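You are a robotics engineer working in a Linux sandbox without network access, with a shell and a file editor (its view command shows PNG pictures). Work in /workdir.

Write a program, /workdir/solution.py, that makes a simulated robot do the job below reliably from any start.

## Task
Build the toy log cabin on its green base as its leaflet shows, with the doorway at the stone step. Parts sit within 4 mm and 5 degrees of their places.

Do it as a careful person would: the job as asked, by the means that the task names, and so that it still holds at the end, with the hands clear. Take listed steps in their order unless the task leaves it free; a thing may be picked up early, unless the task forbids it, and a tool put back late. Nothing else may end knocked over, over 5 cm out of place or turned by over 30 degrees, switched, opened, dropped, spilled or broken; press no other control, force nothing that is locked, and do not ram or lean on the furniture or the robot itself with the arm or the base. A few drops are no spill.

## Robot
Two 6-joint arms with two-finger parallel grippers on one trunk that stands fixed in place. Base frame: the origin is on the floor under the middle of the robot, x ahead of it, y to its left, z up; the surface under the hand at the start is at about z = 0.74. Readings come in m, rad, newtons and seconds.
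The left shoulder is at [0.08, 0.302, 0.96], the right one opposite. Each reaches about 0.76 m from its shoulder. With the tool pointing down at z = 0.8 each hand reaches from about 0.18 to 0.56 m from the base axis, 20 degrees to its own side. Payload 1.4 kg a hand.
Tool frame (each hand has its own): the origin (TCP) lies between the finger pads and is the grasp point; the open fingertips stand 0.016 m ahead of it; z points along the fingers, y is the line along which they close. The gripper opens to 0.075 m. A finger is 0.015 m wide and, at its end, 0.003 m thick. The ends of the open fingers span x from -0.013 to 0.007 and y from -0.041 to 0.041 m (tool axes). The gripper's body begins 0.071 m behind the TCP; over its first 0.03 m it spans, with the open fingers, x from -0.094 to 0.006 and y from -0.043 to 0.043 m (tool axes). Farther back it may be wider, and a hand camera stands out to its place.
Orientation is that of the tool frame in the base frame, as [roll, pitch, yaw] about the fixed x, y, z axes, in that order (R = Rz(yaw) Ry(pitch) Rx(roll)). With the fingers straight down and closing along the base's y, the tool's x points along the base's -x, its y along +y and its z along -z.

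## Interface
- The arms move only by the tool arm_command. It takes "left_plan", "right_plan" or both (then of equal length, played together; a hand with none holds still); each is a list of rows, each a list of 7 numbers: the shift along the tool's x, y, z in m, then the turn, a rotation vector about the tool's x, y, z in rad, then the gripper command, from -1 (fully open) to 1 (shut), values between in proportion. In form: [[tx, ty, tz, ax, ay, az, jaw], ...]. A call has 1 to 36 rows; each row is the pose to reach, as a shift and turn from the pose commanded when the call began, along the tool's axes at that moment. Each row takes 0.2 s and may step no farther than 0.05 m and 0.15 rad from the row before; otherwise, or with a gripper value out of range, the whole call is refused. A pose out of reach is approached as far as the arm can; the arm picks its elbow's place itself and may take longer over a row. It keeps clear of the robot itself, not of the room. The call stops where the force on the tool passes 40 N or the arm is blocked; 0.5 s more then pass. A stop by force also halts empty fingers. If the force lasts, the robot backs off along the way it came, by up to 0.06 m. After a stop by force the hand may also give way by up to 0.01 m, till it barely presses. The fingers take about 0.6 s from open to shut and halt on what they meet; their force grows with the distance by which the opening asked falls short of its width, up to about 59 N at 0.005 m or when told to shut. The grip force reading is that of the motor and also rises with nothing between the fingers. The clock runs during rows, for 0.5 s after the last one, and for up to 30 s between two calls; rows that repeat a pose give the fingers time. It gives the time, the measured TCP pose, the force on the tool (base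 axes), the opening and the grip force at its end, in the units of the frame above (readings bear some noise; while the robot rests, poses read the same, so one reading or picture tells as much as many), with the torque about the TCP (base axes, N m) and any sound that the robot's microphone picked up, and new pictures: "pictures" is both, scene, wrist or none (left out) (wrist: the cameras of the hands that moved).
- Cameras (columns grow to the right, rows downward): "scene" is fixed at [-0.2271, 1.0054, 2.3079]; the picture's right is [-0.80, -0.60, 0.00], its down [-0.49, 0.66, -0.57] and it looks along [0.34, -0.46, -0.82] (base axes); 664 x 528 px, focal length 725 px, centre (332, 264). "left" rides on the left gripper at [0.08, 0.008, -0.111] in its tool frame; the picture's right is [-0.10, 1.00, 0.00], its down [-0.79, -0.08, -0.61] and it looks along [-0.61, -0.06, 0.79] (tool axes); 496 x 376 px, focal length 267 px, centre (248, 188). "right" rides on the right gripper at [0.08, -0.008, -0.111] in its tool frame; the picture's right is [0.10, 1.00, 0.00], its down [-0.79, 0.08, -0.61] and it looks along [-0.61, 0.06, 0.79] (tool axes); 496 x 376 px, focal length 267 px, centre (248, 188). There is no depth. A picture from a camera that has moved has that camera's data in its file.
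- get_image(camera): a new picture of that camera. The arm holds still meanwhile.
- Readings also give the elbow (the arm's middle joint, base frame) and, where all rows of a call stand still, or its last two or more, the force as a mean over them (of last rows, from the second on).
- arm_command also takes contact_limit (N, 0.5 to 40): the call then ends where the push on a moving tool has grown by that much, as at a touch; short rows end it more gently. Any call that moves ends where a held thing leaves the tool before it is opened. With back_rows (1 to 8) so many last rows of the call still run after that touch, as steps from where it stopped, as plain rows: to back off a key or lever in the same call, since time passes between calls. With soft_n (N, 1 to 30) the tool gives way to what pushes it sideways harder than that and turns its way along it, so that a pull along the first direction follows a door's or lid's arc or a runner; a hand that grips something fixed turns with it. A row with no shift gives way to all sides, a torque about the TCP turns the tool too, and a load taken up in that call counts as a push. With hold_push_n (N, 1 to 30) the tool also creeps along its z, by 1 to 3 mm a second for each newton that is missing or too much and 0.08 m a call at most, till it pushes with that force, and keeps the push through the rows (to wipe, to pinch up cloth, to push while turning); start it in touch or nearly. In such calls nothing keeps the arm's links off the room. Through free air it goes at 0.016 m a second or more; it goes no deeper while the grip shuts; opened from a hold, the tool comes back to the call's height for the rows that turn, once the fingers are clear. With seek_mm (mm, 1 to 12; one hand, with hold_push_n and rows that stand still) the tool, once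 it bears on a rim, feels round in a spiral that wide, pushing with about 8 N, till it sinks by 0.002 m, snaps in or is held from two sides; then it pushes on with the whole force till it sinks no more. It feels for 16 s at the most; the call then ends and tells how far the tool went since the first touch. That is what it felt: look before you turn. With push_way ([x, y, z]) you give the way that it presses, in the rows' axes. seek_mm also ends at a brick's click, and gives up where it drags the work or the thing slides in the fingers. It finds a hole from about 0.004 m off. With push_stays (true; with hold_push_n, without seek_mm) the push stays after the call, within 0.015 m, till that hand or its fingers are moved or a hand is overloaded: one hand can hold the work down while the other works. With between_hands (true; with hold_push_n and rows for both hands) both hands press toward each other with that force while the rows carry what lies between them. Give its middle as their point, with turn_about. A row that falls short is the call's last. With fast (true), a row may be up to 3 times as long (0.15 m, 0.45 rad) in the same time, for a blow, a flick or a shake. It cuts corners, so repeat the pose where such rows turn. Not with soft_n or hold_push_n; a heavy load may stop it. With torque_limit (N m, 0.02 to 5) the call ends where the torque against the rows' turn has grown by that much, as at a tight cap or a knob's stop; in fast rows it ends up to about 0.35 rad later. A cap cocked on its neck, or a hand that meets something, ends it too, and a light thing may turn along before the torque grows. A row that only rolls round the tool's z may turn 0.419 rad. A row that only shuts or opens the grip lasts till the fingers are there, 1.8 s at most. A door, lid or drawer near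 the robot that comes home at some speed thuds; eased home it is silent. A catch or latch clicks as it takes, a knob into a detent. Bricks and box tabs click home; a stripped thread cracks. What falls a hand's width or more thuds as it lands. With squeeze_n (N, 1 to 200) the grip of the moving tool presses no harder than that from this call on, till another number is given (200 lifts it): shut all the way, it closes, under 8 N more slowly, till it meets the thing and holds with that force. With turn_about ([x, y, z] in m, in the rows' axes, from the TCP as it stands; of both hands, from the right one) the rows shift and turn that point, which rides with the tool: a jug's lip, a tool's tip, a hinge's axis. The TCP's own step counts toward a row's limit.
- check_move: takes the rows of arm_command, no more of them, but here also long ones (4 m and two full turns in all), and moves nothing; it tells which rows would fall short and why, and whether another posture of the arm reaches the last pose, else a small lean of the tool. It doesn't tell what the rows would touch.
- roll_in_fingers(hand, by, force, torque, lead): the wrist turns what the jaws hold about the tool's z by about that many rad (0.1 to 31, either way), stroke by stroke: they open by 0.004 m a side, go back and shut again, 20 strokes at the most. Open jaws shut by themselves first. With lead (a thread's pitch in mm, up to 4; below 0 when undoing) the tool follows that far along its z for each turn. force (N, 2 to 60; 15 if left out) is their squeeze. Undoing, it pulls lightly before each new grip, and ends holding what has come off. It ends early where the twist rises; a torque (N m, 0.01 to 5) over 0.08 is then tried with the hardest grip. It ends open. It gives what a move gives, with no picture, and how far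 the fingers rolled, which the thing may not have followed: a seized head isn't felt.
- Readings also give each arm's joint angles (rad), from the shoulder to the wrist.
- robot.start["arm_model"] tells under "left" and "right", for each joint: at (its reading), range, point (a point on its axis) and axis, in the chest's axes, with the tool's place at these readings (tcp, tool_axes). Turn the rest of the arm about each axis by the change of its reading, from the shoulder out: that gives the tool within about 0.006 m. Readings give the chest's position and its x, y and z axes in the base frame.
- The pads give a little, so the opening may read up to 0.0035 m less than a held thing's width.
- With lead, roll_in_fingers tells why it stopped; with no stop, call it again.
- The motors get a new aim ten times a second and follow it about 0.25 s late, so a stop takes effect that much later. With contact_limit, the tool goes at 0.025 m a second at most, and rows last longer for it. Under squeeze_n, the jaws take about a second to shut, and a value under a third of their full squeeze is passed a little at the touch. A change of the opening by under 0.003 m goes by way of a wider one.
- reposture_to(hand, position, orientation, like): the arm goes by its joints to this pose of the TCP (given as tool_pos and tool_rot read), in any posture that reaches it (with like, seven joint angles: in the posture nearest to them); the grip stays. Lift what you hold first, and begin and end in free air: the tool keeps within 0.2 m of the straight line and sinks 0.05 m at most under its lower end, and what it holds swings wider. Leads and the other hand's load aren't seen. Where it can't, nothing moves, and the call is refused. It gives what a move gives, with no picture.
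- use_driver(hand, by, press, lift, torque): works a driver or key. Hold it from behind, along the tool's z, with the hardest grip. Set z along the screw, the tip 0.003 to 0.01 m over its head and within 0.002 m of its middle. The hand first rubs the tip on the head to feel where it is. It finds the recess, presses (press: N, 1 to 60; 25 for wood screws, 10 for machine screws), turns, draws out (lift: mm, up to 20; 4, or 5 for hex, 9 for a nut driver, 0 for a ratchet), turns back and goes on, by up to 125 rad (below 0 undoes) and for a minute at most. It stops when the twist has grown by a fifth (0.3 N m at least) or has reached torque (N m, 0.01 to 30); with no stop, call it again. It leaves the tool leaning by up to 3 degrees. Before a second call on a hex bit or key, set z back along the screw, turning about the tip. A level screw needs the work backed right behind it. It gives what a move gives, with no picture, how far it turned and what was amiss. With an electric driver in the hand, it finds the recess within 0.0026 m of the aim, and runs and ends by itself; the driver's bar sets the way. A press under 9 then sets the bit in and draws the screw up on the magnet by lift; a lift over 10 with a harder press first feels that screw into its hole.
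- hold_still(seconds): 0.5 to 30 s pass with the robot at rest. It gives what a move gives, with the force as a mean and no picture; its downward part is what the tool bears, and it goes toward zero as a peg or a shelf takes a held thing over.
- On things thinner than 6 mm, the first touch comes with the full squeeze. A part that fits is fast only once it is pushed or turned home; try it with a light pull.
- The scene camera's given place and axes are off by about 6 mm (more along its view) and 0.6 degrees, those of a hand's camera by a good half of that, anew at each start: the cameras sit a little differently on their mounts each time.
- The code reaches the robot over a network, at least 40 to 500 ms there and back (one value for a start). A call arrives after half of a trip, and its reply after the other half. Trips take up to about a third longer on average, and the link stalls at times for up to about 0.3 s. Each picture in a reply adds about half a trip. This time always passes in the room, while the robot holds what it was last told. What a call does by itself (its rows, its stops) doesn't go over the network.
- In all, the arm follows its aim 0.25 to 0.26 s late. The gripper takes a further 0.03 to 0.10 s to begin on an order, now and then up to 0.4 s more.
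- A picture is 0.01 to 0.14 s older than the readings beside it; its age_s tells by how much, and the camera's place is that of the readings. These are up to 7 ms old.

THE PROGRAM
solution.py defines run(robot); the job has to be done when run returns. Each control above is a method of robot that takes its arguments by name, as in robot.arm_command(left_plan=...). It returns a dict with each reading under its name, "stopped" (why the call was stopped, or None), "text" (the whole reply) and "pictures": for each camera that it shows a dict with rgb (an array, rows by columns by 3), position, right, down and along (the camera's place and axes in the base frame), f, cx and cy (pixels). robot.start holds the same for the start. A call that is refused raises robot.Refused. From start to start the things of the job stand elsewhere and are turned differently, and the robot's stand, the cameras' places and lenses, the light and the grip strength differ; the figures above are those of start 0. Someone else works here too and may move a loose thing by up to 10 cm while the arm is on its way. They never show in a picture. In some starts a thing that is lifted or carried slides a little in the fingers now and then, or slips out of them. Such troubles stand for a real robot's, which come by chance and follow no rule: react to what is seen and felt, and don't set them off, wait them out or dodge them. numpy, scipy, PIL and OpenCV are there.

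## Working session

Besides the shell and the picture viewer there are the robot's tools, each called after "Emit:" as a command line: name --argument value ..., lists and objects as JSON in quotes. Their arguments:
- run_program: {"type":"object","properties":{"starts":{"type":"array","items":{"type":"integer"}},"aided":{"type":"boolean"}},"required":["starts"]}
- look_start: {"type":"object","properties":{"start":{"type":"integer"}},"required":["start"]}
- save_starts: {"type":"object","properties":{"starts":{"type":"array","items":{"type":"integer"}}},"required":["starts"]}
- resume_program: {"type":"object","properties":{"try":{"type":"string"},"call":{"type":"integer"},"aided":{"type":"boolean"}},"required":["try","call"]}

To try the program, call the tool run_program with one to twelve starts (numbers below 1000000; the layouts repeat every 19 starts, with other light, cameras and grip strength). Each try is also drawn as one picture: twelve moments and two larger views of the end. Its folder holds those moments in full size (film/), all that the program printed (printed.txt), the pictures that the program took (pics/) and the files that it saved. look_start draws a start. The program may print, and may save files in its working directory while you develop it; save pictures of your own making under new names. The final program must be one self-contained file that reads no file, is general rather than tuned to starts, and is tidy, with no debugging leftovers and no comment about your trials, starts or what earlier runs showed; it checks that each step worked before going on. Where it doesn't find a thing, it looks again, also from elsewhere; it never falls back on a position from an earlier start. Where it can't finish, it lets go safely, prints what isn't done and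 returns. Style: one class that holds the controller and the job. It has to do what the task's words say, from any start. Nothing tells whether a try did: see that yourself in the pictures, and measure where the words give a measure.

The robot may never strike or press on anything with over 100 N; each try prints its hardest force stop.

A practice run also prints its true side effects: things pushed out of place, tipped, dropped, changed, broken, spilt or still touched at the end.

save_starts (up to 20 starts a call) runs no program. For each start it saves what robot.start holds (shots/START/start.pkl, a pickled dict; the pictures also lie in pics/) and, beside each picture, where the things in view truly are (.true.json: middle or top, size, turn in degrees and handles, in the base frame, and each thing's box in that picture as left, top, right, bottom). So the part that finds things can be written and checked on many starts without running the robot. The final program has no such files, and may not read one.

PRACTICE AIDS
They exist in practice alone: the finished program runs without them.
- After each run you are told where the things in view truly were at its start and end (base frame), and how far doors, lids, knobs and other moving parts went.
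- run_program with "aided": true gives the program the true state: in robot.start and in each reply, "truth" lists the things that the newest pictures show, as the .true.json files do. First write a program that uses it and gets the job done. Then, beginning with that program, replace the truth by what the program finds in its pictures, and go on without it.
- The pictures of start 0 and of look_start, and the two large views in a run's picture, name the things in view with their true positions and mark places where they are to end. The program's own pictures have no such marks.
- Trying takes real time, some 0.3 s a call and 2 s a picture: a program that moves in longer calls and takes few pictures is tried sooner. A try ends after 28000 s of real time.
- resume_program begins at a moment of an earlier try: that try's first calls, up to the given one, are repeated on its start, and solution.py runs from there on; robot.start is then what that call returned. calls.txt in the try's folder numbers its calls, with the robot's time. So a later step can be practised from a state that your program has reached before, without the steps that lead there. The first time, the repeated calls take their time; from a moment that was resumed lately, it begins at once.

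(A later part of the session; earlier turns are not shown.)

```bash
cd /workdir && cat src/a_geometry.py src/b_vision.py
```

```text
"""Builds the toy log cabin.

The hand cameras are matched against models of the parts, edge by edge. One Kalman filter
holds the places of the parts together with the errors of the arms and the camera mounts.
Each part is gripped so that both its pick and its place are in reach, steered over its seat
by sight, lowered, and checked after the fingers have let go.
"""
from collections import Counter, defaultdict
from contextlib import suppress
from functools import lru_cache
from itertools import accumulate, product

import cv2
import numpy as np
from numpy.linalg import inv, norm

MM = 1e-3
DEG = np.pi / 180
TABLE_Z = 0.74
UP = np.array([0.0, 0.0, 1.0])
CROSS = np.cross(np.eye(3), np.eye(3)[:, None]).reshape(3, 9)


class Record:
    """Named values."""

    def __init__(self, **values):
        vars(self).update(values)


# Rigid motions. A pose is a 4 x 4 matrix, a twist is a shift followed by a rotation vector.

def skew(v):
    return (v @ CROSS).reshape(*v.shape, 3)


def unit(v):
    return v / np.maximum(norm(v, axis=-1, keepdims=True), 1e-12)


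def pose(shift=(0, 0, 0), turn=(0, 0, 0)):
    shift, turn = np.broadcast_arrays(np.asarray(shift, float), np.asarray(turn, float))
    angle, k = norm(turn, axis=-1)[..., None, None] / np.pi, skew(turn)
    result = np.tile(np.eye(4), (*shift.shape[:-1], 1, 1))
    result[..., :3, :3] += np.sinc(angle) * k + np.sinc(angle / 2) ** 2 / 2 * (k @ k)
    result[..., :3, 3] = shift
    return result


def turned(axis, degrees):
    return pose(turn=np.multiply.outer(np.asarray(degrees) * DEG, np.eye(3)['xyz'.index(axis)]))


def moved(start, twist):
    twist = np.asarray(twist, float)
    return start @ pose(twist[..., :3], twist[..., 3:])


def twist_to(start, end):
    """The twist, in the axes of start, that leads from start to end."""
    d = inv(start) @ end
    sine = (d[..., [2, 0, 1], [1, 2, 0]] - d[..., [1, 2, 0], [2, 0, 1]]) / 2
    cosine = (d[..., 0, 0] + d[..., 1, 1] + d[..., 2, 2] - 1) / 2
    angle = np.arctan2(norm(sine, axis=-1), cosine)
    return np.concatenate([d[..., :3, 3], unit(sine + 1e-15) * angle[..., None]], -1)


def adjoint(frame):
    turn = frame[:3, :3]
    return np.block([[turn, skew(frame[:3, 3]) @ turn], [np.zeros((3, 3)), turn]])


def carry(frame, points):
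    """Points (n x 3) given in a frame, or in each of many, in the axes of its parent."""
    return points @ np.swapaxes(frame[..., :3, :3], -1, -2) + frame[..., None, :3, 3]


def spread(x, y, z, roll, pitch, yaw):
    """A size for each way of moving, given in mm and degrees."""
    return np.array([x * MM, y * MM, z * MM, roll * DEG, pitch * DEG, yaw * DEG])


# Shapes: unions of convex pieces, drawn up in mm.

TABLE, GREEN, WOOD, BROWN, RED, GREY, STONE, FINGER, HIDDEN = range(9)


def piece(low, high, colour):
    """The convex solid between two polygons with matching corners."""
    low, high = np.array(low) * MM, np.array(high) * MM
    middle, count = (low + high).mean(0) / 2, len(low)
    sides = unit(np.cross(np.roll(low, -1, 0) - low, high - low))
    sides *= np.sign(((low - middle) * sides).sum(1))[:, None]
    cap = unit(np.cross(low[1] - low[0], low[2] - low[0]))
    cap = np.tile(cap * np.sign((high[0] - low[0]) @ cap), (count, 1))
    normals = np.vstack([sides, -cap[0], cap[0]])
    edges = np.stack([np.vstack([low, low, high]),
                      np.vstack([high, np.roll(low, -1, 0), np.roll(high, -1, 0)]),
                      np.vstack([sides, sides, sides]),
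                      np.vstack([np.roll(sides, 1, 0), -cap, cap])], 1)
    return Record(corners=np.vstack([low, high]), normals=normals, edges=edges, colour=colour,
                  offsets=(normals * np.vstack([low, low[0], high[0]])).sum(1))


def prism(outline, axis, span, colour, at=(0, 0, 0)):
    outline = np.array(outline, float)
    return piece(*[np.insert(outline, axis, end, 1) + at for end in span], colour)


def block(x, y, z, colour):
    return prism([(x[0], y[0]), (x[1], y[0]), (x[1], y[1]), (x[0], y[1])], 2, z, colour)


def both(size):
    return (-size, size)


def box_round(pieces):
    corners = np.vstack([p.corners for p in pieces]) / MM
    return block(*zip(corners.min(0), corners.max(0)), HIDDEN)


def shape(pieces, hulls=None, turns=2):
    """The hulls stand for the shape in tests for room, and the first of them is its bulk."""
    hulls = hulls or [box_round(pieces)]
    corners = np.unique(np.vstack([p.corners for p in pieces]).round(6), axis=0)
    bulk = corners[depth_in(hulls[0], corners) > -0.1 * MM]
    low, high = corners.min(0), corners.max(0)
    return Record(pieces=pieces, hulls=hulls, corners=corners, bulk=bulk, low=low, high=high,
                  edges=np.vstack([p.edges for p in pieces]), colour=pieces[0].colour,
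                  symmetries=turned('z', np.arange(turns) * 360 / turns))


def depth_in(part, points):
    """How deep each point lies inside a convex piece; below zero outside."""
    return (part.offsets - points @ part.normals.T).min(-1)


def log_pieces(half, notches, axis=0, at=(0, 0, 0), bottom=-99):
    """A round log with flats, and with notches from above and below."""
    cuts = [-half, *[notch + side for notch in notches for side in both(11.25)], half]
    pieces = []
    for i, span in enumerate(zip(cuts, cuts[1:])):
        top, corners = (4.75, 5) if i % 2 else (9.5, 9)
        angles = np.linspace(*np.arcsin(np.array([max(-top, bottom), top]) / 10.45), corners)
        side = 10.45 * np.c_[np.cos(angles), np.sin(angles)]
        pieces.append(prism(np.vstack([side, side[::-1] * [-1, 1]]), axis, span, WOOD, at))
    return pieces


def base_shape():
    plate = block(both(110), (-105, 85), (0, 20), GREEN)
    step = block(both(21.5), (-73.6, -54.4), (20, 26), STONE)
    path = block(both(12), (-104, -73.6), (20, 21), HIDDEN)
    sills = [log_pieces(67, both(40), 1, (x, 0, 22.2), -2.2) for x in both(55)]
    return shape([plate, step, path, *sills[0], *sills[1]], [plate, step, *map(box_round, sills)])


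def gable_shape():
    slope = [(6.8, 4), (66.2, 4), (66.2, 15), (6.8, 49.4)]
    lip = [(66.2, 4), (76, 4), (76, 18.5), (70, 21.7), (66.2, 15)]
    foot = [(51.3, 0), (76, 0), (76, 4), (51.3, 4)]
    pieces = [block(both(6.8), both(8.9), (4, 39.1), BROWN), block(both(28.7), both(8.9), (0, 4), BROWN)]
    pieces += [prism(np.array(outline) * [side, 1], 1, both(8.9), BROWN)
               for side in both(1) for outline in (slope, lip, foot)]
    half = np.array([(76, 0), (76, 19), (70, 22), (7, 50)])
    return shape(pieces, [prism(np.vstack([half, half[::-1] * [-1, 1]]), 1, both(8.9), HIDDEN)])


def ridge_shape():
    beam = [block(both(82), both(6), (3.8, 21.4), BROWN)]
    beam += [block(x, both(6), (0, 3.8), BROWN) for x in ((-82, -65.5), both(44.5), (65.5, 82))]
    peg = block(both(3.25), both(3.25), (21.4, 33.1), BROWN)
    return shape([*beam, peg], [box_round(beam), peg])


def roof_shape():
    ribs = [block((x - 2.7, x + 2.7), both(33.25), (4.8, 12.1), RED) for x in range(-76, 77, 38)]
    cleats = [block((x - 3.5, x + 3.5), both(27.6), (-6.4, 0), RED) for x in both(39.7)]
    return shape([block(both(82), both(33.25), (0, 4.8), RED), *ribs, *cleats])


def chimney_shape():
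    pieces, cap = [block(both(10.9), both(10.9), (0, 25.7), GREY)], (25.7, 30.1)
    for rim in ((4.15, 13), (-13, -4.15)):
        pieces += [block(rim, both(13), cap, GREY), block(both(4.15), rim, cap, GREY)]
    return shape(pieces, turns=4)


def stand_shape(outline, half):
    solid = [prism(outline, 1, both(half), HIDDEN)]
    return shape(solid, solid)


SHAPES = {'long log': shape(log_pieces(82, both(55))), 'medium log': shape(log_pieces(67, both(40))),
          'short log': shape(log_pieces(27, [0])), 'gable': gable_shape(), 'ridge beam': ridge_shape(),
          'roof panel': roof_shape(), 'chimney': chimney_shape(), 'base': base_shape(),
          'leaflet': stand_shape([(0, 0), (300, 0), (150, 285)], 215),
          'unseen': stand_shape([(0, 0), (600, 0), (160, 300)], 400),
          'robot': shape([block((-200, 170), both(440), (795, 855), HIDDEN)])}

# Sections of a finger: z, front x, back x, and inner and outer y beyond half the opening.
FINGER_SECTIONS = np.array([[16, 5.2, -5.1, 0, 2.6], [11.9, 5.5, -10.4, 0, 3.2],
                            [-10.6, 5.2, -29.2, 0.6, 7.5], [-30, 5.6, -43.3, 1.4, 15.2],
                            [-54, 4.9, -57, 2, 26]])


def finger_rings(width, side):
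    return np.array([[(x, side * (y + width / MM / 2), z)
                      for x, y in ((front, inner), (back, inner), (back, outer), (front, outer))]
                     for z, front, back, inner, outer in FINGER_SECTIONS])


@lru_cache(64)
def hand_shape(width):
    rings = [finger_rings(width, side) for side in both(1)]
    return shape([piece(a, b, FINGER) for ring in rings for a, b in zip(ring, ring[1:])]
                 + [block((-94, 7), both(75), (-100, -54), HIDDEN)])


@lru_cache(64)
def hand_balls(width):
    """Centres and radii of balls that stand for the hand in tests for room, the fingers first."""
    balls = []
    for side in both(1):
        rings = finger_rings(width, side) + [0, 0, 3]
        for ring in np.vstack([rings, (rings[1:-1] + rings[2:]) / 2]):
            count = int((ring[0, 0] - ring[1, 0]) / 8) + 2
            balls += [(*p, 0) for a, b in (ring[:2], ring[2:]) for p in np.linspace(a, b, count)]
    reach = max(43, width / MM / 2 + 20)
    balls += [(x, y, z, 11) for x in np.linspace(-86, -2, 6) for y in np.linspace(-reach, reach, 6)
              for z in (-72, -88)]
    balls += [(84, 0, -115, 19), (50, 0, -115, 10), (20, 0, -115, 10), (-44, 0, -130, 38)]
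    return np.array(balls) * MM


# Vision. A tone is (log red/green, log green/blue, log brightness), with the lit table's
# brightness as zero.

TONES = np.array([(-0.17, -0.05, -0.3), (-0.08, 0.72, -0.3), (0.4, 0.72, -0.2), (0.5, 0.5, -0.8),
                  (1.0, 0.25, -0.7), (0.13, 0.18, -0.8), (0.12, 0.18, 0.1), (0.16, 0.24, -1.1)])
SHADING = np.array([0.06, 0.14, -0.4])
TONE_METRIC = inv(np.outer(SHADING, SHADING) + np.diag([0.06, 0.12, 0.25]) ** 2)


def tone(rgb):
    logs = np.log(rgb + 5)
    return np.stack([logs[..., 0] - logs[..., 1], logs[..., 1] - logs[..., 2],
                     np.log(rgb.mean(-1) + 12)], -1)


def colour_cast(picture):
    """What has to be taken off a camera's tones, judged from the table."""
    tones = tone(cv2.blur(picture['rgb'].astype(np.float32), (5, 5))).reshape(-1, 3)
    table = tones[(tones[:, 0] < -0.08) & (tones[:, 1] < 0.1)]
    if len(table) < 5000:
        return np.array([0, 0, 4.9])
    lit = table[table[:, 2] >= np.median(table[:, 2])]
    return np.median(lit, 0) - (-0.19, -0.1, 0)


def make_view(picture, cast):
    rgb = picture['rgb'].astype(np.float32)
    a, b, light = np.moveaxis(tone(cv2.GaussianBlur(rgb, (0, 0), 0.7)) - cast, -1, 0)
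    labels = np.full(a.shape, GREY, np.uint8)
    labels[a < -0.03 - 0.07 * light] = TABLE
    warm = a > 0.22 - 0.12 * light
    labels[warm] = np.where(b - a + 0.25 * light > 0.08, WOOD, BROWN)[warm]
    labels[(b - 2 * a > 0.5) & (b > 0.3)] = GREEN
    labels[(a > 0.5) & (b < 1.1 * a - 0.4)] = RED
    return Record(rgb=rgb, labels=labels, light=light, focal=picture['f'],
                  centre=np.array([picture['cx'], picture['cy']]), size=np.array(a.shape[::-1]))


def project(view, points):
    return points[..., :2] / np.maximum(points[..., 2:], 0.005) * view.focal + view.centre


def rays(view, pixels):
    return np.c_[(pixels - view.centre) / view.focal, np.ones(len(pixels))]


def ground(view, camera, pixels, height):
    """Where the rays through these pixels meet a level plane."""
    ways = rays(view, pixels) @ camera[:3, :3].T
    return camera[:3, 3] + ways * ((height - camera[2, 3]) / np.minimum(ways[:, 2:], -0.02))


def sample(image, pixels):
    pixels = (pixels - 0.5).astype(np.float32)
    return cv2.remap(image, pixels[..., 0], pixels[..., 1], cv2.INTER_LINEAR,
                     borderMode=cv2.BORDER_REPLICATE)


def grown(mask, pixels):
    """A mask made wider, or narrower if pixels is negative."""
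    disc = cv2.getStructuringElement(cv2.MORPH_ELLIPSE, (2 * abs(pixels) + 1,) * 2)
    return (cv2.dilate if pixels > 0 else cv2.erode)(mask.astype(np.uint8), disc) > 0


def silhouette(view, solid, place):
    """The pixels that a shape covers. Here and below, places are in the camera's frame."""
    mask = np.zeros(view.labels.shape, np.uint8)
    for part in solid.pieces:
        corners = carry(place, part.corners)
        if corners[:, 2].max() > 0.02:
            hull = cv2.convexHull(((project(view, corners) - 0.5) * 8).astype(np.int32))
            cv2.fillConvexPoly(mask, hull, 1, shift=3)
    return mask > 0


def cast_rays(view, solids, places, pixels):
    """Depth, shape, colour and normal of what lies nearest behind each pixel."""
    ways, count = rays(view, pixels), len(pixels)
    depth, owner = np.full(count, 9.0), np.full(count, -1)
    colour, normal = np.full(count, TABLE), np.zeros((count, 3))

    def within(among, corners):
        box = project(view, corners)
        return among[((pixels[among] >= box.min(0)) & (pixels[among] <= box.max(0))).all(1)]

    for i, (solid, place) in enumerate(zip(solids, places)):
        near = within(np.arange(count), carry(place, solid.corners))
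        eye = inv(place)[:3, 3]
        for part in solid.pieces if len(near) else ():
            k = within(near, carry(place, part.corners))
            if not len(k):
                continue
            normals = part.normals @ place[:3, :3].T
            slope = ways[k] @ normals.T + 1e-12
            crossing = (part.offsets - part.normals @ eye) / slope
            entries = np.where(slope < 0, crossing, -9)
            entry = entries.max(1)
            hit = (entry > 0.01) & (entry < depth[k]) & (entry < np.where(slope > 0, crossing, 9).min(1))
            k = k[hit]
            depth[k], owner[k], colour[k] = entry[hit], i, part.colour
            normal[k] = normals[entries[hit].argmax(1)]
    return depth, owner, colour, normal


def edge_points(view, solid, place, spacing):
    """Points along the contours and creases that face the camera, and their normals in the picture."""
    start, end, one, other = np.moveaxis(solid.edges, 1, 0)
    to_eye = inv(place)[:3, 3] - start
    first, second = (to_eye * one).sum(1) > 0, (to_eye * other).sum(1) > 0
    depth = carry(place, (start + end) / 2)[:, 2]
    shown = np.flatnonzero((first != second) | (first & ((one * other).sum(1) < 0.7)))
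    length = norm(end - start, axis=1)[shown] * view.focal / np.maximum(depth[shown], 0.06)
    counts = (length / spacing + shown * 0.618 % 1).astype(int)
    edge = np.repeat(shown, counts)
    along = (np.arange(len(edge)) - np.repeat(counts.cumsum() - counts, counts) + 0.5) / np.repeat(counts, counts)
    points = start[edge] + along[:, None] * (end - start)[edge]
    seen = carry(place, points)
    pixels = project(view, seen)
    way = project(view, carry(place, points + MM * unit(end - start)[edge])) - pixels
    keep = ((seen[:, 2] > 0.03) & (pixels > 4).all(1) & (pixels < view.size - 4).all(1)
            & (norm(way, axis=1) * seen[:, 2] > 0.35 * MM * view.focal))
    return points[keep], seen[keep], unit(way[keep])[:, ::-1] * [-1, 1]


def visible_edges(view, solids, places):
    """The edge points that nothing hides, with the colours expected on their two sides."""
    found = [edge_points(view, solid, place, 3) for solid, place in zip(solids, places)]
    body = np.repeat(np.arange(len(found)), [len(f[0]) for f in found])
    points, seen, normals = (np.concatenate(x) for x in zip(*found))
    pixels = project(view, seen)
    probes = np.vstack([pixels + step * normals for step in (-0.15, 0.15, -2.2, 2.2)])
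    depth, owner, colour, normal = (x.reshape(4, len(body), *x.shape[1:])
                                    for x in cast_rays(view, solids, places, probes))

    def same(i, j):
        return (colour[i] == colour[j]) & ((normal[i] * normal[j]).sum(1) > 0.7)

    ahead = seen[:, 2] - depth[:2]
    shown = (ahead * abs((normal[:2] * unit(seen)).sum(-1)) < 0.4 * MM).all(0) & (owner[:2] == body).any(0)
    step = ~same(0, 1) | (owner[0] != owner[1]) | (abs(depth[0] - depth[1]) > 3 * MM)
    alone = np.where(colour[0] != colour[1], (colour[:2] == colour[2:]).all(0), same(0, 2) & same(1, 3))
    on_finger = (colour == FINGER).any(0)
    finger_rim = (body == 0) & (colour[0] != colour[1])
    keep = shown & step & alone & (colour != HIDDEN).all(0) & (~on_finger | finger_rim)
    for side, step in enumerate(both(7)):
        x, y = np.clip(pixels + step * normals, 0, view.size - 1).astype(int).T
        backdrop = finger_rim & (colour[side] == TABLE) & (view.labels[y, x] != GREY)
        colour[side, backdrop] = view.labels[y, x][backdrop]
    contrast = TONES[colour[1, keep]] - TONES[colour[0, keep]]
    gap = (contrast @ TONE_METRIC * contrast).sum(1)
    return Record(body=body[keep], points=points[keep], normals=normals[keep], coloured=gap > 9,
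                  outward=(1.0 * (owner[0] == body) - (owner[1] == body))[keep],
                  filter=contrast @ TONE_METRIC / np.maximum(gap, 1)[:, None])


def find_edges(view, edges, pixels, reach):
    """How far along its normal each edge lies from the given pixel, and how clear it is (0 to 1)."""
    steps = np.arange(-reach - 3, reach + 3.1, 0.5)
    lines = pixels[:, None] + steps[:, None] * edges.normals[:, None]
    along = edges.normals[:, None, ::-1] * [1, -1]
    profile = sum(sample(view.rgb, lines + side * along) for side in (-1, 0, 1)) / 3
    tones = tone(profile)
    change = tones[:, 4:] - tones[:, :-4]
    rise = np.where(edges.coloured[:, None], (change * edges.filter[:, None]).sum(-1),
                    1.5 * abs(change[..., 2]))
    rise, left, right, offsets = rise[:, 4:-4], rise[:, 3:-5], rise[:, 5:-3], steps[6:-6]
    rise = np.where((rise >= right) & (rise > left), rise, 0)
    best = (np.minimum(rise, 0.6) * np.exp(-(offsets / reach) ** 2)).argmax(1)
    row = np.arange(len(best))

    # The edge lies where the colour is an even mix of the colours on its two sides.
    window = profile[row[:, None], best[:, None] + 6 + np.arange(-4, 5)]
    mix = (window[:, :1] + window[:, -1:]) / 2
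    level = np.where(edges.coloured[:, None], ((tone(window) - tone(mix)) * edges.filter[:, None]).sum(-1),
                     ((window - mix) * (window[:, -1:] - mix)).sum(-1))
    crosses = (level[:, :-1] <= 0) & (level[:, 1:] > 0)
    k = np.where(crosses, abs(np.arange(8) - 3.5), 9).argmin(1)
    share = level[row, k] / np.minimum(level[row, k] - level[row, k + 1], -1e-9)
    clear = np.clip((rise[row, best] - 0.12) / 0.25, 0, 1) * crosses.any(1)
    return np.where(clear > 0, offsets[best] + (k - 4 + share) / 2, 0), clear


def edge_motion(view, edges, places):
    """The pixel of each edge point, and how a twist of its body moves it along its normal."""
    frames = places[edges.body]
    seen = carry(frames, edges.points[:, None])[:, 0]
    slope = np.c_[edges.normals, -(edges.normals * seen[:, :2]).sum(1) / seen[:, 2]] * view.focal / seen[:, 2:]
    slope = (slope[:, None] @ frames[:, :3, :3])[:, 0]
    return project(view, seen), np.c_[slope, np.cross(edges.points, slope)]


def overlap(view, worth, corners, places):
    """The sum of worth under the convex outline of these corners, for each of several places."""
    sums = []
    for outline in np.clip(project(view, carry(places, corners)) - 0.5, -2000, 2000):
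        low = np.clip(outline.min(0).astype(int), 0, view.size - 1)
        high = np.clip(outline.max(0).astype(int) + 2, low + 1, view.size)
        mask = np.zeros((high - low)[::-1], np.uint8)
        cv2.fillConvexPoly(mask, cv2.convexHull(((outline - low) * 8).astype(np.int32)), 1, shift=3)
        sums.append(np.vdot(worth[low[1]:high[1], low[0]:high[0]], mask))
    return np.array(sums)


def climb(view, worth, corners, place, steps):
    """Moves a shape by ever smaller twists for as long as its overlap grows."""
    steps = np.vstack([np.zeros(6), steps, -steps])
    for scale in (1, 0.5, 0.25, 0.12):
        for _ in range(15):
            places = moved(place, steps * scale)
            scores = overlap(view, worth, corners, places)
            place = places[scores.argmax()]
            if scores.argmax() == 0:
                break
    return scores.max(), place


def colour_worth(view, colour, unknown):
    """How much each pixel speaks for a thing of this colour lying there."""
    table = np.full(HIDDEN, -1, np.float32)
    if colour in (WOOD, BROWN):
        table[[WOOD, BROWN]] = 0.5
    elif colour == GREEN:
        table[[WOOD, BROWN, RED, GREY]] = 0
    table[colour] = 1
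    return table[view.labels] * ~unknown


def recognise(view, camera, blob, unknown, kinds):
    """The kind of loose part that covers a blob best: its share of the blob, its name and its pose."""
    outside = np.where(view.labels == GREY, -0.1, 1) * ~grown(blob, 1)
    worth = (np.where(blob, 1, -outside) * ~unknown).astype(np.float32)
    pixels = np.argwhere(blob)[:, ::-1] + 0.5
    guesses = []
    for kind in kinds:
        solid = SHAPES[kind]
        middle = solid.bulk.mean(0)[2]
        centre = ground(view, camera, pixels, TABLE_Z - solid.low[2] + middle).mean(0) - middle * UP
        places = inv(camera) @ pose(centre) @ turned('z', np.arange(0, 180, 10))
        place = places[overlap(view, worth, solid.bulk, places).argmax()]
        score, place = climb(view, worth, solid.bulk, place, np.diag(spread(6, 6, 0, 0, 0, 5))[[0, 1, 5]])
        hue = (view.labels[blob] == solid.colour).mean()
        guesses.append((score / len(pixels) - 0.1 * (1 - hue), kind, camera @ place))
    return max(guesses, key=lambda guess: guess[0])


def recognise_base(view, camera, unknown):
    """The base's place in the camera's frame; its sills and its step tell which way round it lies."""
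    solid, worth = SHAPES['base'], colour_worth(view, GREEN, unknown)
    green = grown(grown((view.labels == GREEN) & ~unknown, -3), 3)
    centre = np.median(ground(view, camera, np.argwhere(green)[:, ::-1], TABLE_Z + 0.02), 0) - 0.02 * UP
    grid = np.argwhere(~unknown[::3, ::3]) * 3
    labels, guesses = view.labels[tuple(grid.T)], []
    for place in inv(camera) @ pose(centre) @ turned('z', np.arange(0, 360, 30)):
        place = climb(view, worth, solid.bulk, place, np.diag(spread(20, 20, 0, 0, 0, 8))[[0, 1, 5]])[1]
        place = climb(view, worth, solid.bulk, place, np.diag(spread(6, 6, 6, 2, 2, 2)))[1]
        colours = cast_rays(view, [solid], [place], grid[:, ::-1] + 0.5)[2]
        guesses.append((((colours == GREEN) != (labels == GREEN)).sum() / max((colours == GREEN).sum(), 1), place))
    return min(guesses, key=lambda guess: guess[0])


def support(edges, slopes, found, body):
    """The share of a body's edges that were found, for the way of moving where it is least."""
    mine = edges.body == body
    rows = slopes[mine] * spread(1, 1, 1, 1, 1, 1) * np.where(edges.coloured[mine], 1, 0.4)[:, None]
    every, some = (rows.T @ (rows * share) + 10 * np.eye(6) for share in (1, found[mine, None]))
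    return np.linalg.eigvals(inv(every) @ some).real.min()


def normal_equations(edges, slopes, miss, weight, count):
    """Least squares for the twists of all bodies. Blur may make each outline a little fat or thin."""
    information, pull = np.zeros((count, 6, count, 6)), np.zeros((count, 6))
    terms = np.c_[slopes, miss, edges.outward]
    for body in range(count):
        mine = edges.body == body
        sums = terms[mine].T @ (terms * weight[:, None])[mine]
        sums -= np.outer(sums[7], sums[7]) / (sums[7, 7] + 0.25 ** -2)
        information[body, :, body], pull[body] = sums[:6, :6], sums[:6, 6]
    return information.reshape(6 * count, -1), pull.ravel()
```

```bash
cd /workdir && cat src/c_arms.py src/d_job.py src/e_class.py
```

```text
# The arms. Their readings list seven joints, of which six move.

JOINTS = [0, 1, 3, 4, 5, 6]
DOWN = turned('y', 180)
STRIDE, CREEP = 0.042, 0.009
SHOULDER = np.eye(6)[1]
SAG = np.array([1, 4, 3, 0, 0, 0]) * 1e-3
JITTER = np.array([2.3, 6, 5, 3.5, 2.2, 2]) * 1e-3
PLAY = np.array([2, 3, 0.5, 6, 5, 13]) * 1e-3
DRIFT = np.array([3, 3, 4, 6, 6, 7]) * 1e-3
ARM_ERRORS = np.r_[[0.04] * 6, [1e-4, 0.02, 0.02, 0.04, 0.04, 1e-4], PLAY / 3 + 1e-3, DRIFT]


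def squared_up(columns, position):
    left, _, right = np.linalg.svd(columns)
    result = pose(position)
    result[:3, :3] = left @ right
    return result


def arm_chain(start, name):
    model = start['arm_model'][name]
    chest = squared_up(np.transpose(start['chest axes']), start['chest position'])
    at, limits, points, axes = (np.array(model[key])[JOINTS] for key in ('at', 'range', 'point', 'axis'))
    points, axes = carry(chest, points), unit(axes @ chest[:3, :3].T)
    limits = limits + [0.1, -0.1]
    limits[2, 0] = 0.4
    screws = np.zeros((6, 4, 4))
    screws[:, :3, :3], screws[:, :3, 3] = skew(axes), np.cross(points, axes)
    return Record(at=at, limits=limits, points=points, axes=axes, screws=screws,
                  tool=chest @ squared_up(np.transpose(model['tool_axes']), model['tcp']))


def camera_mount(side):
    return squared_up([[-0.0977 * side, -0.7865, -0.6098], [0.9952, -0.0772 * side, -0.0599 * side],
                       [0, -0.6128, 0.7903]], [0.0804, 0.0077 * side, -0.1103])


def forward(chain, angles):
    """The tool's pose, its twist for each joint's turn (as columns), and a point on each joint."""
    turn = (angles - chain.at)[..., None, None]
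    turns = np.eye(4) + np.sin(turn) * chain.screws + (1 - np.cos(turn)) * (chain.screws @ chain.screws)
    links = np.stack(list(accumulate(np.moveaxis(turns, -3, 0), np.matmul)), -3)
    tool = links[..., -1, :, :] @ chain.tool
    points = carry(links, chain.points[:, None])[..., 0, :]
    axes = (links[..., :3, :3] @ chain.axes[..., None])[..., 0]
    shifts = np.cross(axes, tool[..., None, :3, 3] - points)
    twists = np.concatenate([shifts @ tool[..., :3, :3], axes @ tool[..., :3, :3]], -1)
    return tool, np.swapaxes(twists, -1, -2), points


def inverse(chain, goals):
    """The joint angles that come nearest to each tool pose, and whether they reach it."""
    layout, goals = goals.shape[:-2], goals.reshape(-1, 4, 4)
    way = goals[:, :2, 3] - chain.points[0, :2]
    angles = np.tile([0, 0.7, 1.4, 0.8, 1.57, 0], (len(goals), 1))
    angles[:, 0] = np.arctan2(way[:, 1], way[:, 0]) * chain.axes[0, 2]
    weights = np.array([1, 1, 1, 0.3, 0.3, 0.3])
    busy, misses = np.arange(len(goals)), np.zeros((len(goals), 6))
    for _ in range(24):
        tool, twists, _ = forward(chain, angles[busy])
        misses[busy] = twist_to(tool, goals[busy]) * weights
        rows, miss = np.swapaxes(twists, 1, 2) * weights, misses[busy, :, None]
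        rows *= np.where((rows @ miss)[..., 0] > 0, angles[busy] < chain.limits[:, 1],
                         angles[busy] > chain.limits[:, 0])[..., None]
        step = np.linalg.solve(rows @ np.swapaxes(rows, 1, 2) + 2e-4 * np.eye(6), rows @ miss)[..., 0]
        size = abs(step).max(1)
        angles[busy] = np.clip(angles[busy] + step / np.maximum(1, size[:, None] / 0.4), *chain.limits.T)
        busy = busy[size > 1e-4]
    return angles.reshape(*layout, 6), norm(misses, axis=1).reshape(layout) < 0.3 * MM


def joint_readings(chain, reply, name):
    """An arm's joint angles, refined by the finer reading of its tool's pose."""
    angles = np.array(reply[name + '_joint angles'])[JOINTS]
    roll, pitch, yaw = pose(turn=np.diag(reply[name + '_tool_rot']))
    tool, twists, _ = forward(chain, angles)
    miss = twist_to(tool, pose(reply[name + '_tool_pos']) @ yaw @ pitch @ roll)
    rows = twists.T * [60, 60, 60, 1.5, 1.5, 1.5]
    return angles + np.linalg.solve(rows @ twists + np.eye(6), rows @ miss)


def dead_band(chain, angles):
    """How far a command has to lead each joint to move it. Friction grows with the load."""
    points = forward(chain, angles)[2][:, :2]
    return np.r_[5, 62 * norm(points[4] - points[1:3], axis=1), 17.5, 15.5, 13.5] * 1e-3


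def joint_steps(chain, start, end, step):
    """Joint angles from start to end, so close that the tool steps no farther than a row may."""
    speeds = forward(chain, np.linspace(start, end, 5))[1] @ (end - start)
    rows = max(norm(speeds[:, :3], axis=1).max() / step, norm(speeds[:, 3:], axis=1).max() / 0.14)
    return list(np.linspace(start, end, int(rows + 0.99) + 1)[1:])


def error_terms(chain, angles, lag):
    """How each joint's offset, sag, backlash and drift add to its reading."""
    tool, twists, _ = forward(chain, angles)
    return np.hstack([np.eye(6), np.diag(tool[2, :3] @ twists[:3]), -np.diag(lag), np.eye(6)])


def hand_pose(position, yaw, lean=0, roll=0):
    """A tool pose; at zero angles it points down with its camera toward -x. It leans toward +x."""
    return pose(position) @ turned('z', yaw) @ turned('x', roll) @ turned('y', -np.asarray(lean)) @ DOWN


def carry_balls(frames, balls):
    """Like carry, for balls (x, y, z, radius)."""
    points = carry(frames, balls[..., :3])
    return np.concatenate([points, np.broadcast_to(balls[..., 3:], (*points.shape[:-1], 1))], -1)


def part_balls(solid):
    """Points spread over the box round a part, as balls of no size."""
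    x, y, z = zip(solid.low, solid.high)
    return np.array([(*point, 0) for point in product(np.linspace(*x, 9), np.linspace(*y, 3), z)])


def room_between(clouds, obstacles):
    """For several clouds of balls, the gap between each ball and the nearest (shape, pose)."""
    gaps = np.full(clouds.shape[:2], 0.05)
    low, high = (clouds[..., :3] - clouds[..., 3:]).min(1), (clouds[..., :3] + clouds[..., 3:]).max(1)
    for solid, place in obstacles:
        corners = carry(place, solid.corners)
        near = ((corners.max(0) + 0.03 > low) & (corners.min(0) - 0.03 < high)).all(1)
        local = carry(inv(place), clouds[near, :, :3])
        for hull in solid.hulls:
            gaps[near] = np.minimum(gaps[near], -depth_in(hull, local) - clouds[near, :, 3])
    return gaps


# The room. The table is mapped in small square cells.

CELL = 0.005
CELL_X, CELL_Y = np.arange(0.13, 0.9, CELL), np.arange(-0.66, 0.66, CELL)
CELLS = np.array([(x, y, TABLE_Z) for x in CELL_X for y in CELL_Y])
IN_REACH = (np.hypot(CELLS[:, 0] - 0.06, abs(CELLS[:, 1]) - 0.28) < 0.76) & (CELLS[:, 0] > 0.17)


def level(place, height):
    """The upright pose at this height that is nearest to a given one."""
    return pose((*place[:2, 3], height), (0, 0, np.arctan2(place[1, 0], place[0, 0])))


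def leaflet_place(table):
    """Finds the leaflet's front edge in a map that is above zero where the table shows."""
    table = np.sign(table).reshape(len(CELL_X), -1).astype(np.float32)
    offsets = np.stack(np.mgrid[-56:57, -56:57, :1], -1)[:, :, 0] * CELL
    guesses = []
    for yaw in range(-30, 31, 2):
        x, y, _ = np.moveaxis(offsets @ turned('z', yaw)[:3, :3], -1, 0)
        pattern = np.where((x > 0) & (abs(y) < 0.21), -1, 1) * (abs(x) < 0.03) * (abs(y) < 0.25)
        scores = cv2.filter2D(table, -1, pattern.astype(np.float32), borderType=cv2.BORDER_CONSTANT).ravel()
        scores *= (CELLS[:, 0] > 0.45) & (abs(CELLS[:, 1]) < 0.3)
        guesses.append((scores.max() / abs(pattern).sum(), pose(CELLS[scores.argmax()]) @ turned('z', yaw)))
    return max(guesses, key=lambda guess: guess[0])


# The cabin, in the steps of its leaflet. Its frame is that of the base, with the stone step at -y.

KINDS = ['long log', 'medium log', 'short log', 'gable', 'ridge beam', 'roof panel', 'chimney']


def new_seat(step, kind, position, yaw=0, slope=0):
    """A place in the cabin. A part bears on others at its bearings, with some slack.

    It comes down in stages, each with three heights over the seat: where it is lined up,
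    where it has to pass a rim, and how far down it then has to get.
    """
    notch = [(8.5, 4.5, 1.2)]
    bearings, stages, slack = {
        'long log': ([(-55, 0, -4.75), (55, 0, -4.75)], notch, 0.4),
        'medium log': ([(-40, 0, -4.75), (40, 0, -4.75)], notch, 0.4),
        'short log': ([(0, 0, -4.75)], notch, 0.4),
        'gable': ([(-40, 0, 4), (40, 0, 4)], notch, 0.8),
        'ridge beam': ([(-55, 0, 3.8), (55, 0, 3.8)], [(17.5, 10.3, 8.2), (6.5, 3.8, 1.2)], 0),
        'roof panel': ([(-55, 0, 0), (55, 0, 0)], [(14, 7, 1.5)], 0),
        'chimney': ([(0, 0, 0)], [(15.5, 11.7, 9.2), (4, 2, 1.5)], 0)}[kind]
    return Record(step=step, kind=kind, bearings=np.array(bearings) * MM, stages=np.array(stages) * MM,
                  slack=slack * MM, place=pose(np.array(position) * MM) @ turned('z', yaw) @ turned('x', slope))


def cabin_seats():
    seats = []
    for step, z in ((2, 32.1), (4, 51.9)):
        seats += [new_seat(step, 'long log', (0, 40, z))]
        seats += [new_seat(step, 'short log', (x, -40, z)) for x in both(55)]
        seats += [new_seat(step + 1, 'medium log', (x, 0, z + 9.9), 90) for x in both(55)]
    seats += [new_seat(6, 'long log', (0, y, 71.7)) for y in both(40)]
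    seats += [new_seat(7, 'gable', (x, 0, 72.3), 90) for x in both(55)]
    seats += [new_seat(8, 'ridge beam', (0, 0, 107.5))]
    seats += [new_seat(9, 'roof panel', (0, side * 37.1, 104.5), 0, -side * 30) for side in both(1)]
    return seats + [new_seat(10, 'chimney', (0, 0, 128.9))]


SEATS = cabin_seats()

# How well a held part is lined up before it is lowered, and how far a knock may shift a seated one.
FINE = {'long log': spread(0.7, 0.7, 2, 3, 0.8, 0.45), 'medium log': spread(0.7, 0.7, 2, 3, 1, 0.6),
        'short log': spread(0.8, 0.8, 2, 3, 2, 1.5), 'gable': spread(0.7, 0.6, 2, 1.5, 1, 0.5),
        'ridge beam': spread(0.7, 0.35, 2, 2, 0.8, 0.25), 'roof panel': spread(0.7, 0.9, 2.5, 1.5, 0.8, 0.6),
        'chimney': spread(0.4, 0.4, 2, 2, 2, 2)}
KNOCK = spread(1.2, 1.2, 2, 2, 1.5, 1.5)

# Grips. For each hold: its middle (x, y), the height of the fingertips, the hand's yaw in the
# part's frame, the width between the pads, and how much less good it is than the best.

OPEN = 0.075
SQUEEZE = 30
LEANS = (-30, -20, -10, 0, 10, 20, 30, 40, 45, 50, 55)
HOLDS = {
    'long log': [(x, 0, -7.3, 0, 21, cost) for x, cost in ((-12, 0), (-30, 0.5), (15, 1.5), (-70, 4), (70, 5))],
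    'medium log': [(x, 0, -7.3, 0, 21, cost) for x, cost in ((-3, 0), (-18, 0.3), (15, 1), (-57, 4), (57, 5))],
    'short log': [(0, 0, -7.3, 90, 54, 0), (-20, 0, -7.3, 0, 21, 1), (0, 0, -7.3, 0, 21, 1),
                  (20, 0, -7.3, 0, 21, 1.5)],
    'gable': [(-14, 0, 18, 0, 17.8, 0), (-32, 0, 12, 0, 17.8, 0.5), (15, 0, 18, 0, 17.8, 1.5),
              (-10, 0, 34, 0, 17.8, 2), (-65, 0, 5, 0, 17.8, 4), (60, 0, 5, 0, 17.8, 5)],
    'ridge beam': [(-14, 0, 5, 0, 12, 0), (-30, 0, 5, 0, 12, 0.5), (15, 0, 5, 0, 12, 1.5),
                   (0, 0, 22.5, 90, 6.5, 2), (-72, 0, 4, 0, 12, 4), (-74, 0, 12, 0, 12, 5)],
    'roof panel': [(0, 0, 5, 90, 5.4, 0), (0, -15, 5, 90, 5.4, 0.7), (0, -26, 5, 90, 5.4, 3),
                   *[(x, y, 5, 90, 5.4, (abs(x) - y) / 20) for x in (-76, -38, 38, 76) for y in (0, -26)],
                   (-20, 0, -3.5, 0, 66.5, 2), (-55, 0, -3.5, 0, 66.5, 3)],
    'chimney': [(0, 0, 17, 0, 26, 0), (-7, 0, 21, 0, 26, 4)]}


@lru_cache
def grips_for(kind):
    """All ways to hold a part, as poses of the tool in the part's frame.

    The hand may lean, roll round a log, or enter askew, so that the closing fingers swing the
    part into line.
    """
    grips = []
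    for x, y, tips, yaw, width, cost in HOLDS[kind]:
        middle, rise = np.array([x, y, 0]) * MM, SHAPES[kind].high[2] / MM - tips
        rounded = kind.endswith('log') and yaw == 0
        slants = [(0, 0)] + [(0, askew) for askew in (-30, -15, 15, 30)]
        slants += [(roll, 0) for roll in (-24, -16, -8, 8, 16, 24) if rounded]
        for lean, (roll, askew) in product(LEANS, slants):
            span = width / np.cos(askew * DEG) + (2.6 * rise + 12) * np.tan(abs(askew) * DEG)
            if span > 68:
                continue
            opening = min(OPEN, round((span + 16 - abs(roll) * 0.35) / 2) * 2 * MM)
            tool, back = hand_pose((0, 0, 0), yaw, lean, roll), -hand_pose((0, 0, 0), yaw, 0, roll)[:3, 2]
            tool[:3, 3] = middle - carry(tool, np.array([[-1, 0, 10]]) * MM)[0]
            balls = hand_balls(opening)
            lowest = carry(tool, balls[balls[:, 3] == 0, :3])[:, 2].min()
            tool[:3, 3] += back * ((tips - abs(roll) / 20) * MM - lowest) / back[2]
            grips.append(Record(tool=tool, entry=pose(middle) @ turned('z', askew) @ pose(-middle) @ tool,
                                back=back, rise=rise * MM, width=width * MM, opening=opening,
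                                rounded=rounded, askew=askew != 0,
                                label=(x, y, yaw, lean, roll, askew),  # DEV
                                cost=cost + ((lean - 5) / 28) ** 2 + (roll / 10) ** 2 + abs(askew) / 5))
    return grips


def grip_values(kind, name):
    return np.array([getattr(grip, name) for grip in grips_for(kind)])


def cheapest_of(moves):
    return min((move for move in moves if np.isfinite(move.cost)), key=lambda move: move.cost, default=None)


class GiveUp(Exception):
    """The job cannot be carried on."""


class Slipped(Exception):
    """A part has left the fingers."""


class CabinBuilder:
    """What is known of the arms and the parts, the means to move and look, and the job itself."""

    def __init__(self, robot):
        self.robot = robot
        self.mean, self.cov = np.zeros(0), np.zeros((0, 0))
        self.arms = [self.new_arm('left', 1), self.new_arm('right', -1)]
        self.base, self.parts, self.seats = None, [], SEATS
        self.interest, self.table = 1.0 * IN_REACH, np.zeros(len(CELLS))
        self.fixtures = [(SHAPES['robot'], np.eye(4)), (SHAPES['unseen'], pose((0.5, 0, TABLE_Z)))]
        self.sides = np.array([-0.44, 0.56])
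        self.setbacks = Counter()
        self.random = np.random.default_rng(0)

    # The filter. A frame hangs on its parent by an anchor pose and a small, uncertain twist.

    def new_slot(self, sigma):
        slot = slice(len(self.mean), len(self.mean) + len(sigma))
        self.mean, self.cov = np.pad(self.mean, (0, len(sigma))), np.pad(self.cov, (0, len(sigma)))
        self.cov[slot, slot] = np.diag(sigma ** 2)
        return slot

    def new_frame(self, parent, anchor, sigma, **more):
        return Record(parent=parent, anchor=anchor, slot=self.new_slot(sigma), **more)

    def new_arm(self, name, side):
        start = self.robot.start
        chain = arm_chain(start, name)
        angles = joint_readings(chain, start, name)
        arm = Record(name=name, side=side, chain=chain, angles=angles, command=angles,
                     lag=np.zeros(6), push=np.zeros((2, 6)), opening=OPEN, width=start[name + '_width'],
                     held=None, parked=False, views=None, cast=colour_cast(start['pictures'][name]),
                     parent=self.new_frame(None, np.eye(4), spread(6, 6, 6, 0.4, 0.4, 0.4)),
                     slot=self.new_slot(ARM_ERRORS))
        arm.hand = self.new_frame(arm, np.eye(4), spread(1.5, 1.5, 1.5, 0.5, 0.5, 0.5), kind='hand')
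        arm.camera = self.new_frame(arm.hand, camera_mount(side), spread(2.5, 2.5, 4.5, 0.35, 0.35, 0.35))
        return arm

    def errors(self, arm, angles, lag):
        """What has to be added to an arm's joint readings, and the terms that make it up."""
        terms = error_terms(arm.chain, angles, lag)
        return terms @ self.mean[arm.slot] - PLAY * lag, terms

    def true_angles(self, arm):
        return arm.angles + self.errors(arm, arm.angles, arm.lag)[0]

    def local(self, frame):
        return moved(frame.anchor, self.mean[frame.slot])

    def locate(self, frame):
        """A frame's pose in the room, and how its twist depends on the filter's state."""
        if frame is None:
            return np.eye(4), np.zeros((6, len(self.mean)))
        if hasattr(frame, 'chain'):
            errors, terms = self.errors(frame, frame.angles, frame.lag)
            local, twists, _ = forward(frame.chain, frame.angles + errors)
            own = twists @ terms
        else:
            local, own = self.local(frame), np.eye(6)
        place, effect = self.locate(frame.parent)
        effect = adjoint(inv(local)) @ effect
        effect[:, frame.slot] += own
        return place @ local, effect

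    def place(self, frame):
        return self.locate(frame)[0]

    def relate(self, viewer, frames):
        """The poses of frames as seen from another, and how their twists depend on the state."""
        origin, by_viewer = self.locate(viewer)
        places, effects = zip(*map(self.locate, frames))
        places = inv(origin) @ np.array(places)
        return places, np.vstack([effect - adjoint(inv(place)) @ by_viewer
                                  for place, effect in zip(places, effects)])

    def loosen(self, frame, sigma):
        self.cov[frame.slot, frame.slot] += np.diag(sigma ** 2)

    def reset(self, frame, parent, anchor, sigma):
        frame.parent, frame.anchor = parent, anchor
        self.mean[frame.slot] = self.cov[frame.slot] = self.cov[:, frame.slot] = 0
        self.loosen(frame, sigma)

    def hand_over(self, frame, parent):
        """Hangs a frame on another parent and keeps all that is known of it."""
        places, effect = self.relate(parent, [frame])
        change = np.eye(len(self.mean))
        change[frame.slot] = effect
        frame.parent, frame.anchor = parent, places[0]
        self.mean[frame.slot] = 0
        self.cov = change @ self.cov @ change.T

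    def gain(self, effect, information):
        return self.cov @ effect.T @ inv(np.eye(len(effect)) + information @ effect @ self.cov @ effect.T)

    def assume(self, viewer, frame, place, sigma):
        """Takes in that a frame has this pose as seen from another."""
        places, effect = self.relate(viewer, [frame])
        gain = self.gain(effect, np.diag(sigma ** -2)) * sigma ** -2
        self.mean = self.mean + gain @ twist_to(places[0], place)
        self.cov = self.cov - gain @ effect @ self.cov

    # Looking.

    def match(self, view, arm, bodies, trust, reaches, prior):
        """Fits the state to the edges in a picture. Gives each body's support and the new covariance."""
        solids = [body.solid for body in bodies]
        places, effect = self.relate(arm.camera, bodies)
        for reach in reaches:
            edges = visible_edges(view, solids, places)
            start = edge_motion(view, edges, places)[0]
            offsets, clear = find_edges(view, edges, start, reach)
            for _ in range(3):
                pixels, slopes = edge_motion(view, edges, places)
                miss = offsets - ((pixels - start) * edges.normals).sum(1)
                weight = clear * trust[edges.body] * (edges.coloured | (reach < 5))
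                weight = weight / (1 + (2 * miss / reach) ** 2) ** 2
                weight /= (1 + np.bincount(edges.body, weight)[edges.body] / 60) * (reach / 2) ** 2
                information, pull = normal_equations(edges, slopes, miss, weight, len(bodies))
                gain = self.gain(effect, information)
                self.mean = prior + gain @ (pull + information @ effect @ (self.mean - prior))
                places, effect = self.relate(arm.camera, bodies)
        found = (clear > 0) & (abs(miss) < 1.3)
        cov = self.cov - gain @ information @ effect @ self.cov
        self.shown = Record(edges=edges, pixels=pixels, miss=miss, clear=clear, found=found)  # DEV
        return np.array([support(edges, slopes, found, i) for i in range(len(bodies))]), (cov + cov.T) / 2

    def outline(self, view, arm, body):
        return silhouette(view, body.solid, inv(self.place(arm.camera)) @ self.place(body))

    def hidden(self, view, arm):
        """The pixels that the hand may cover."""
        arm.hand.solid = hand_shape(round(arm.width, 4))
        mask = grown(self.outline(view, arm, arm.hand), 4)
        mask[250:] = True
        return mask

    def fit_fingers(self, arm, picture):
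        view = make_view(picture, arm.cast)
        self.hidden(view, arm)
        self.cov = self.match(view, arm, [arm.hand], np.ones(1), (24, 16, 10, 6, 3, 2), self.mean)[1]
```

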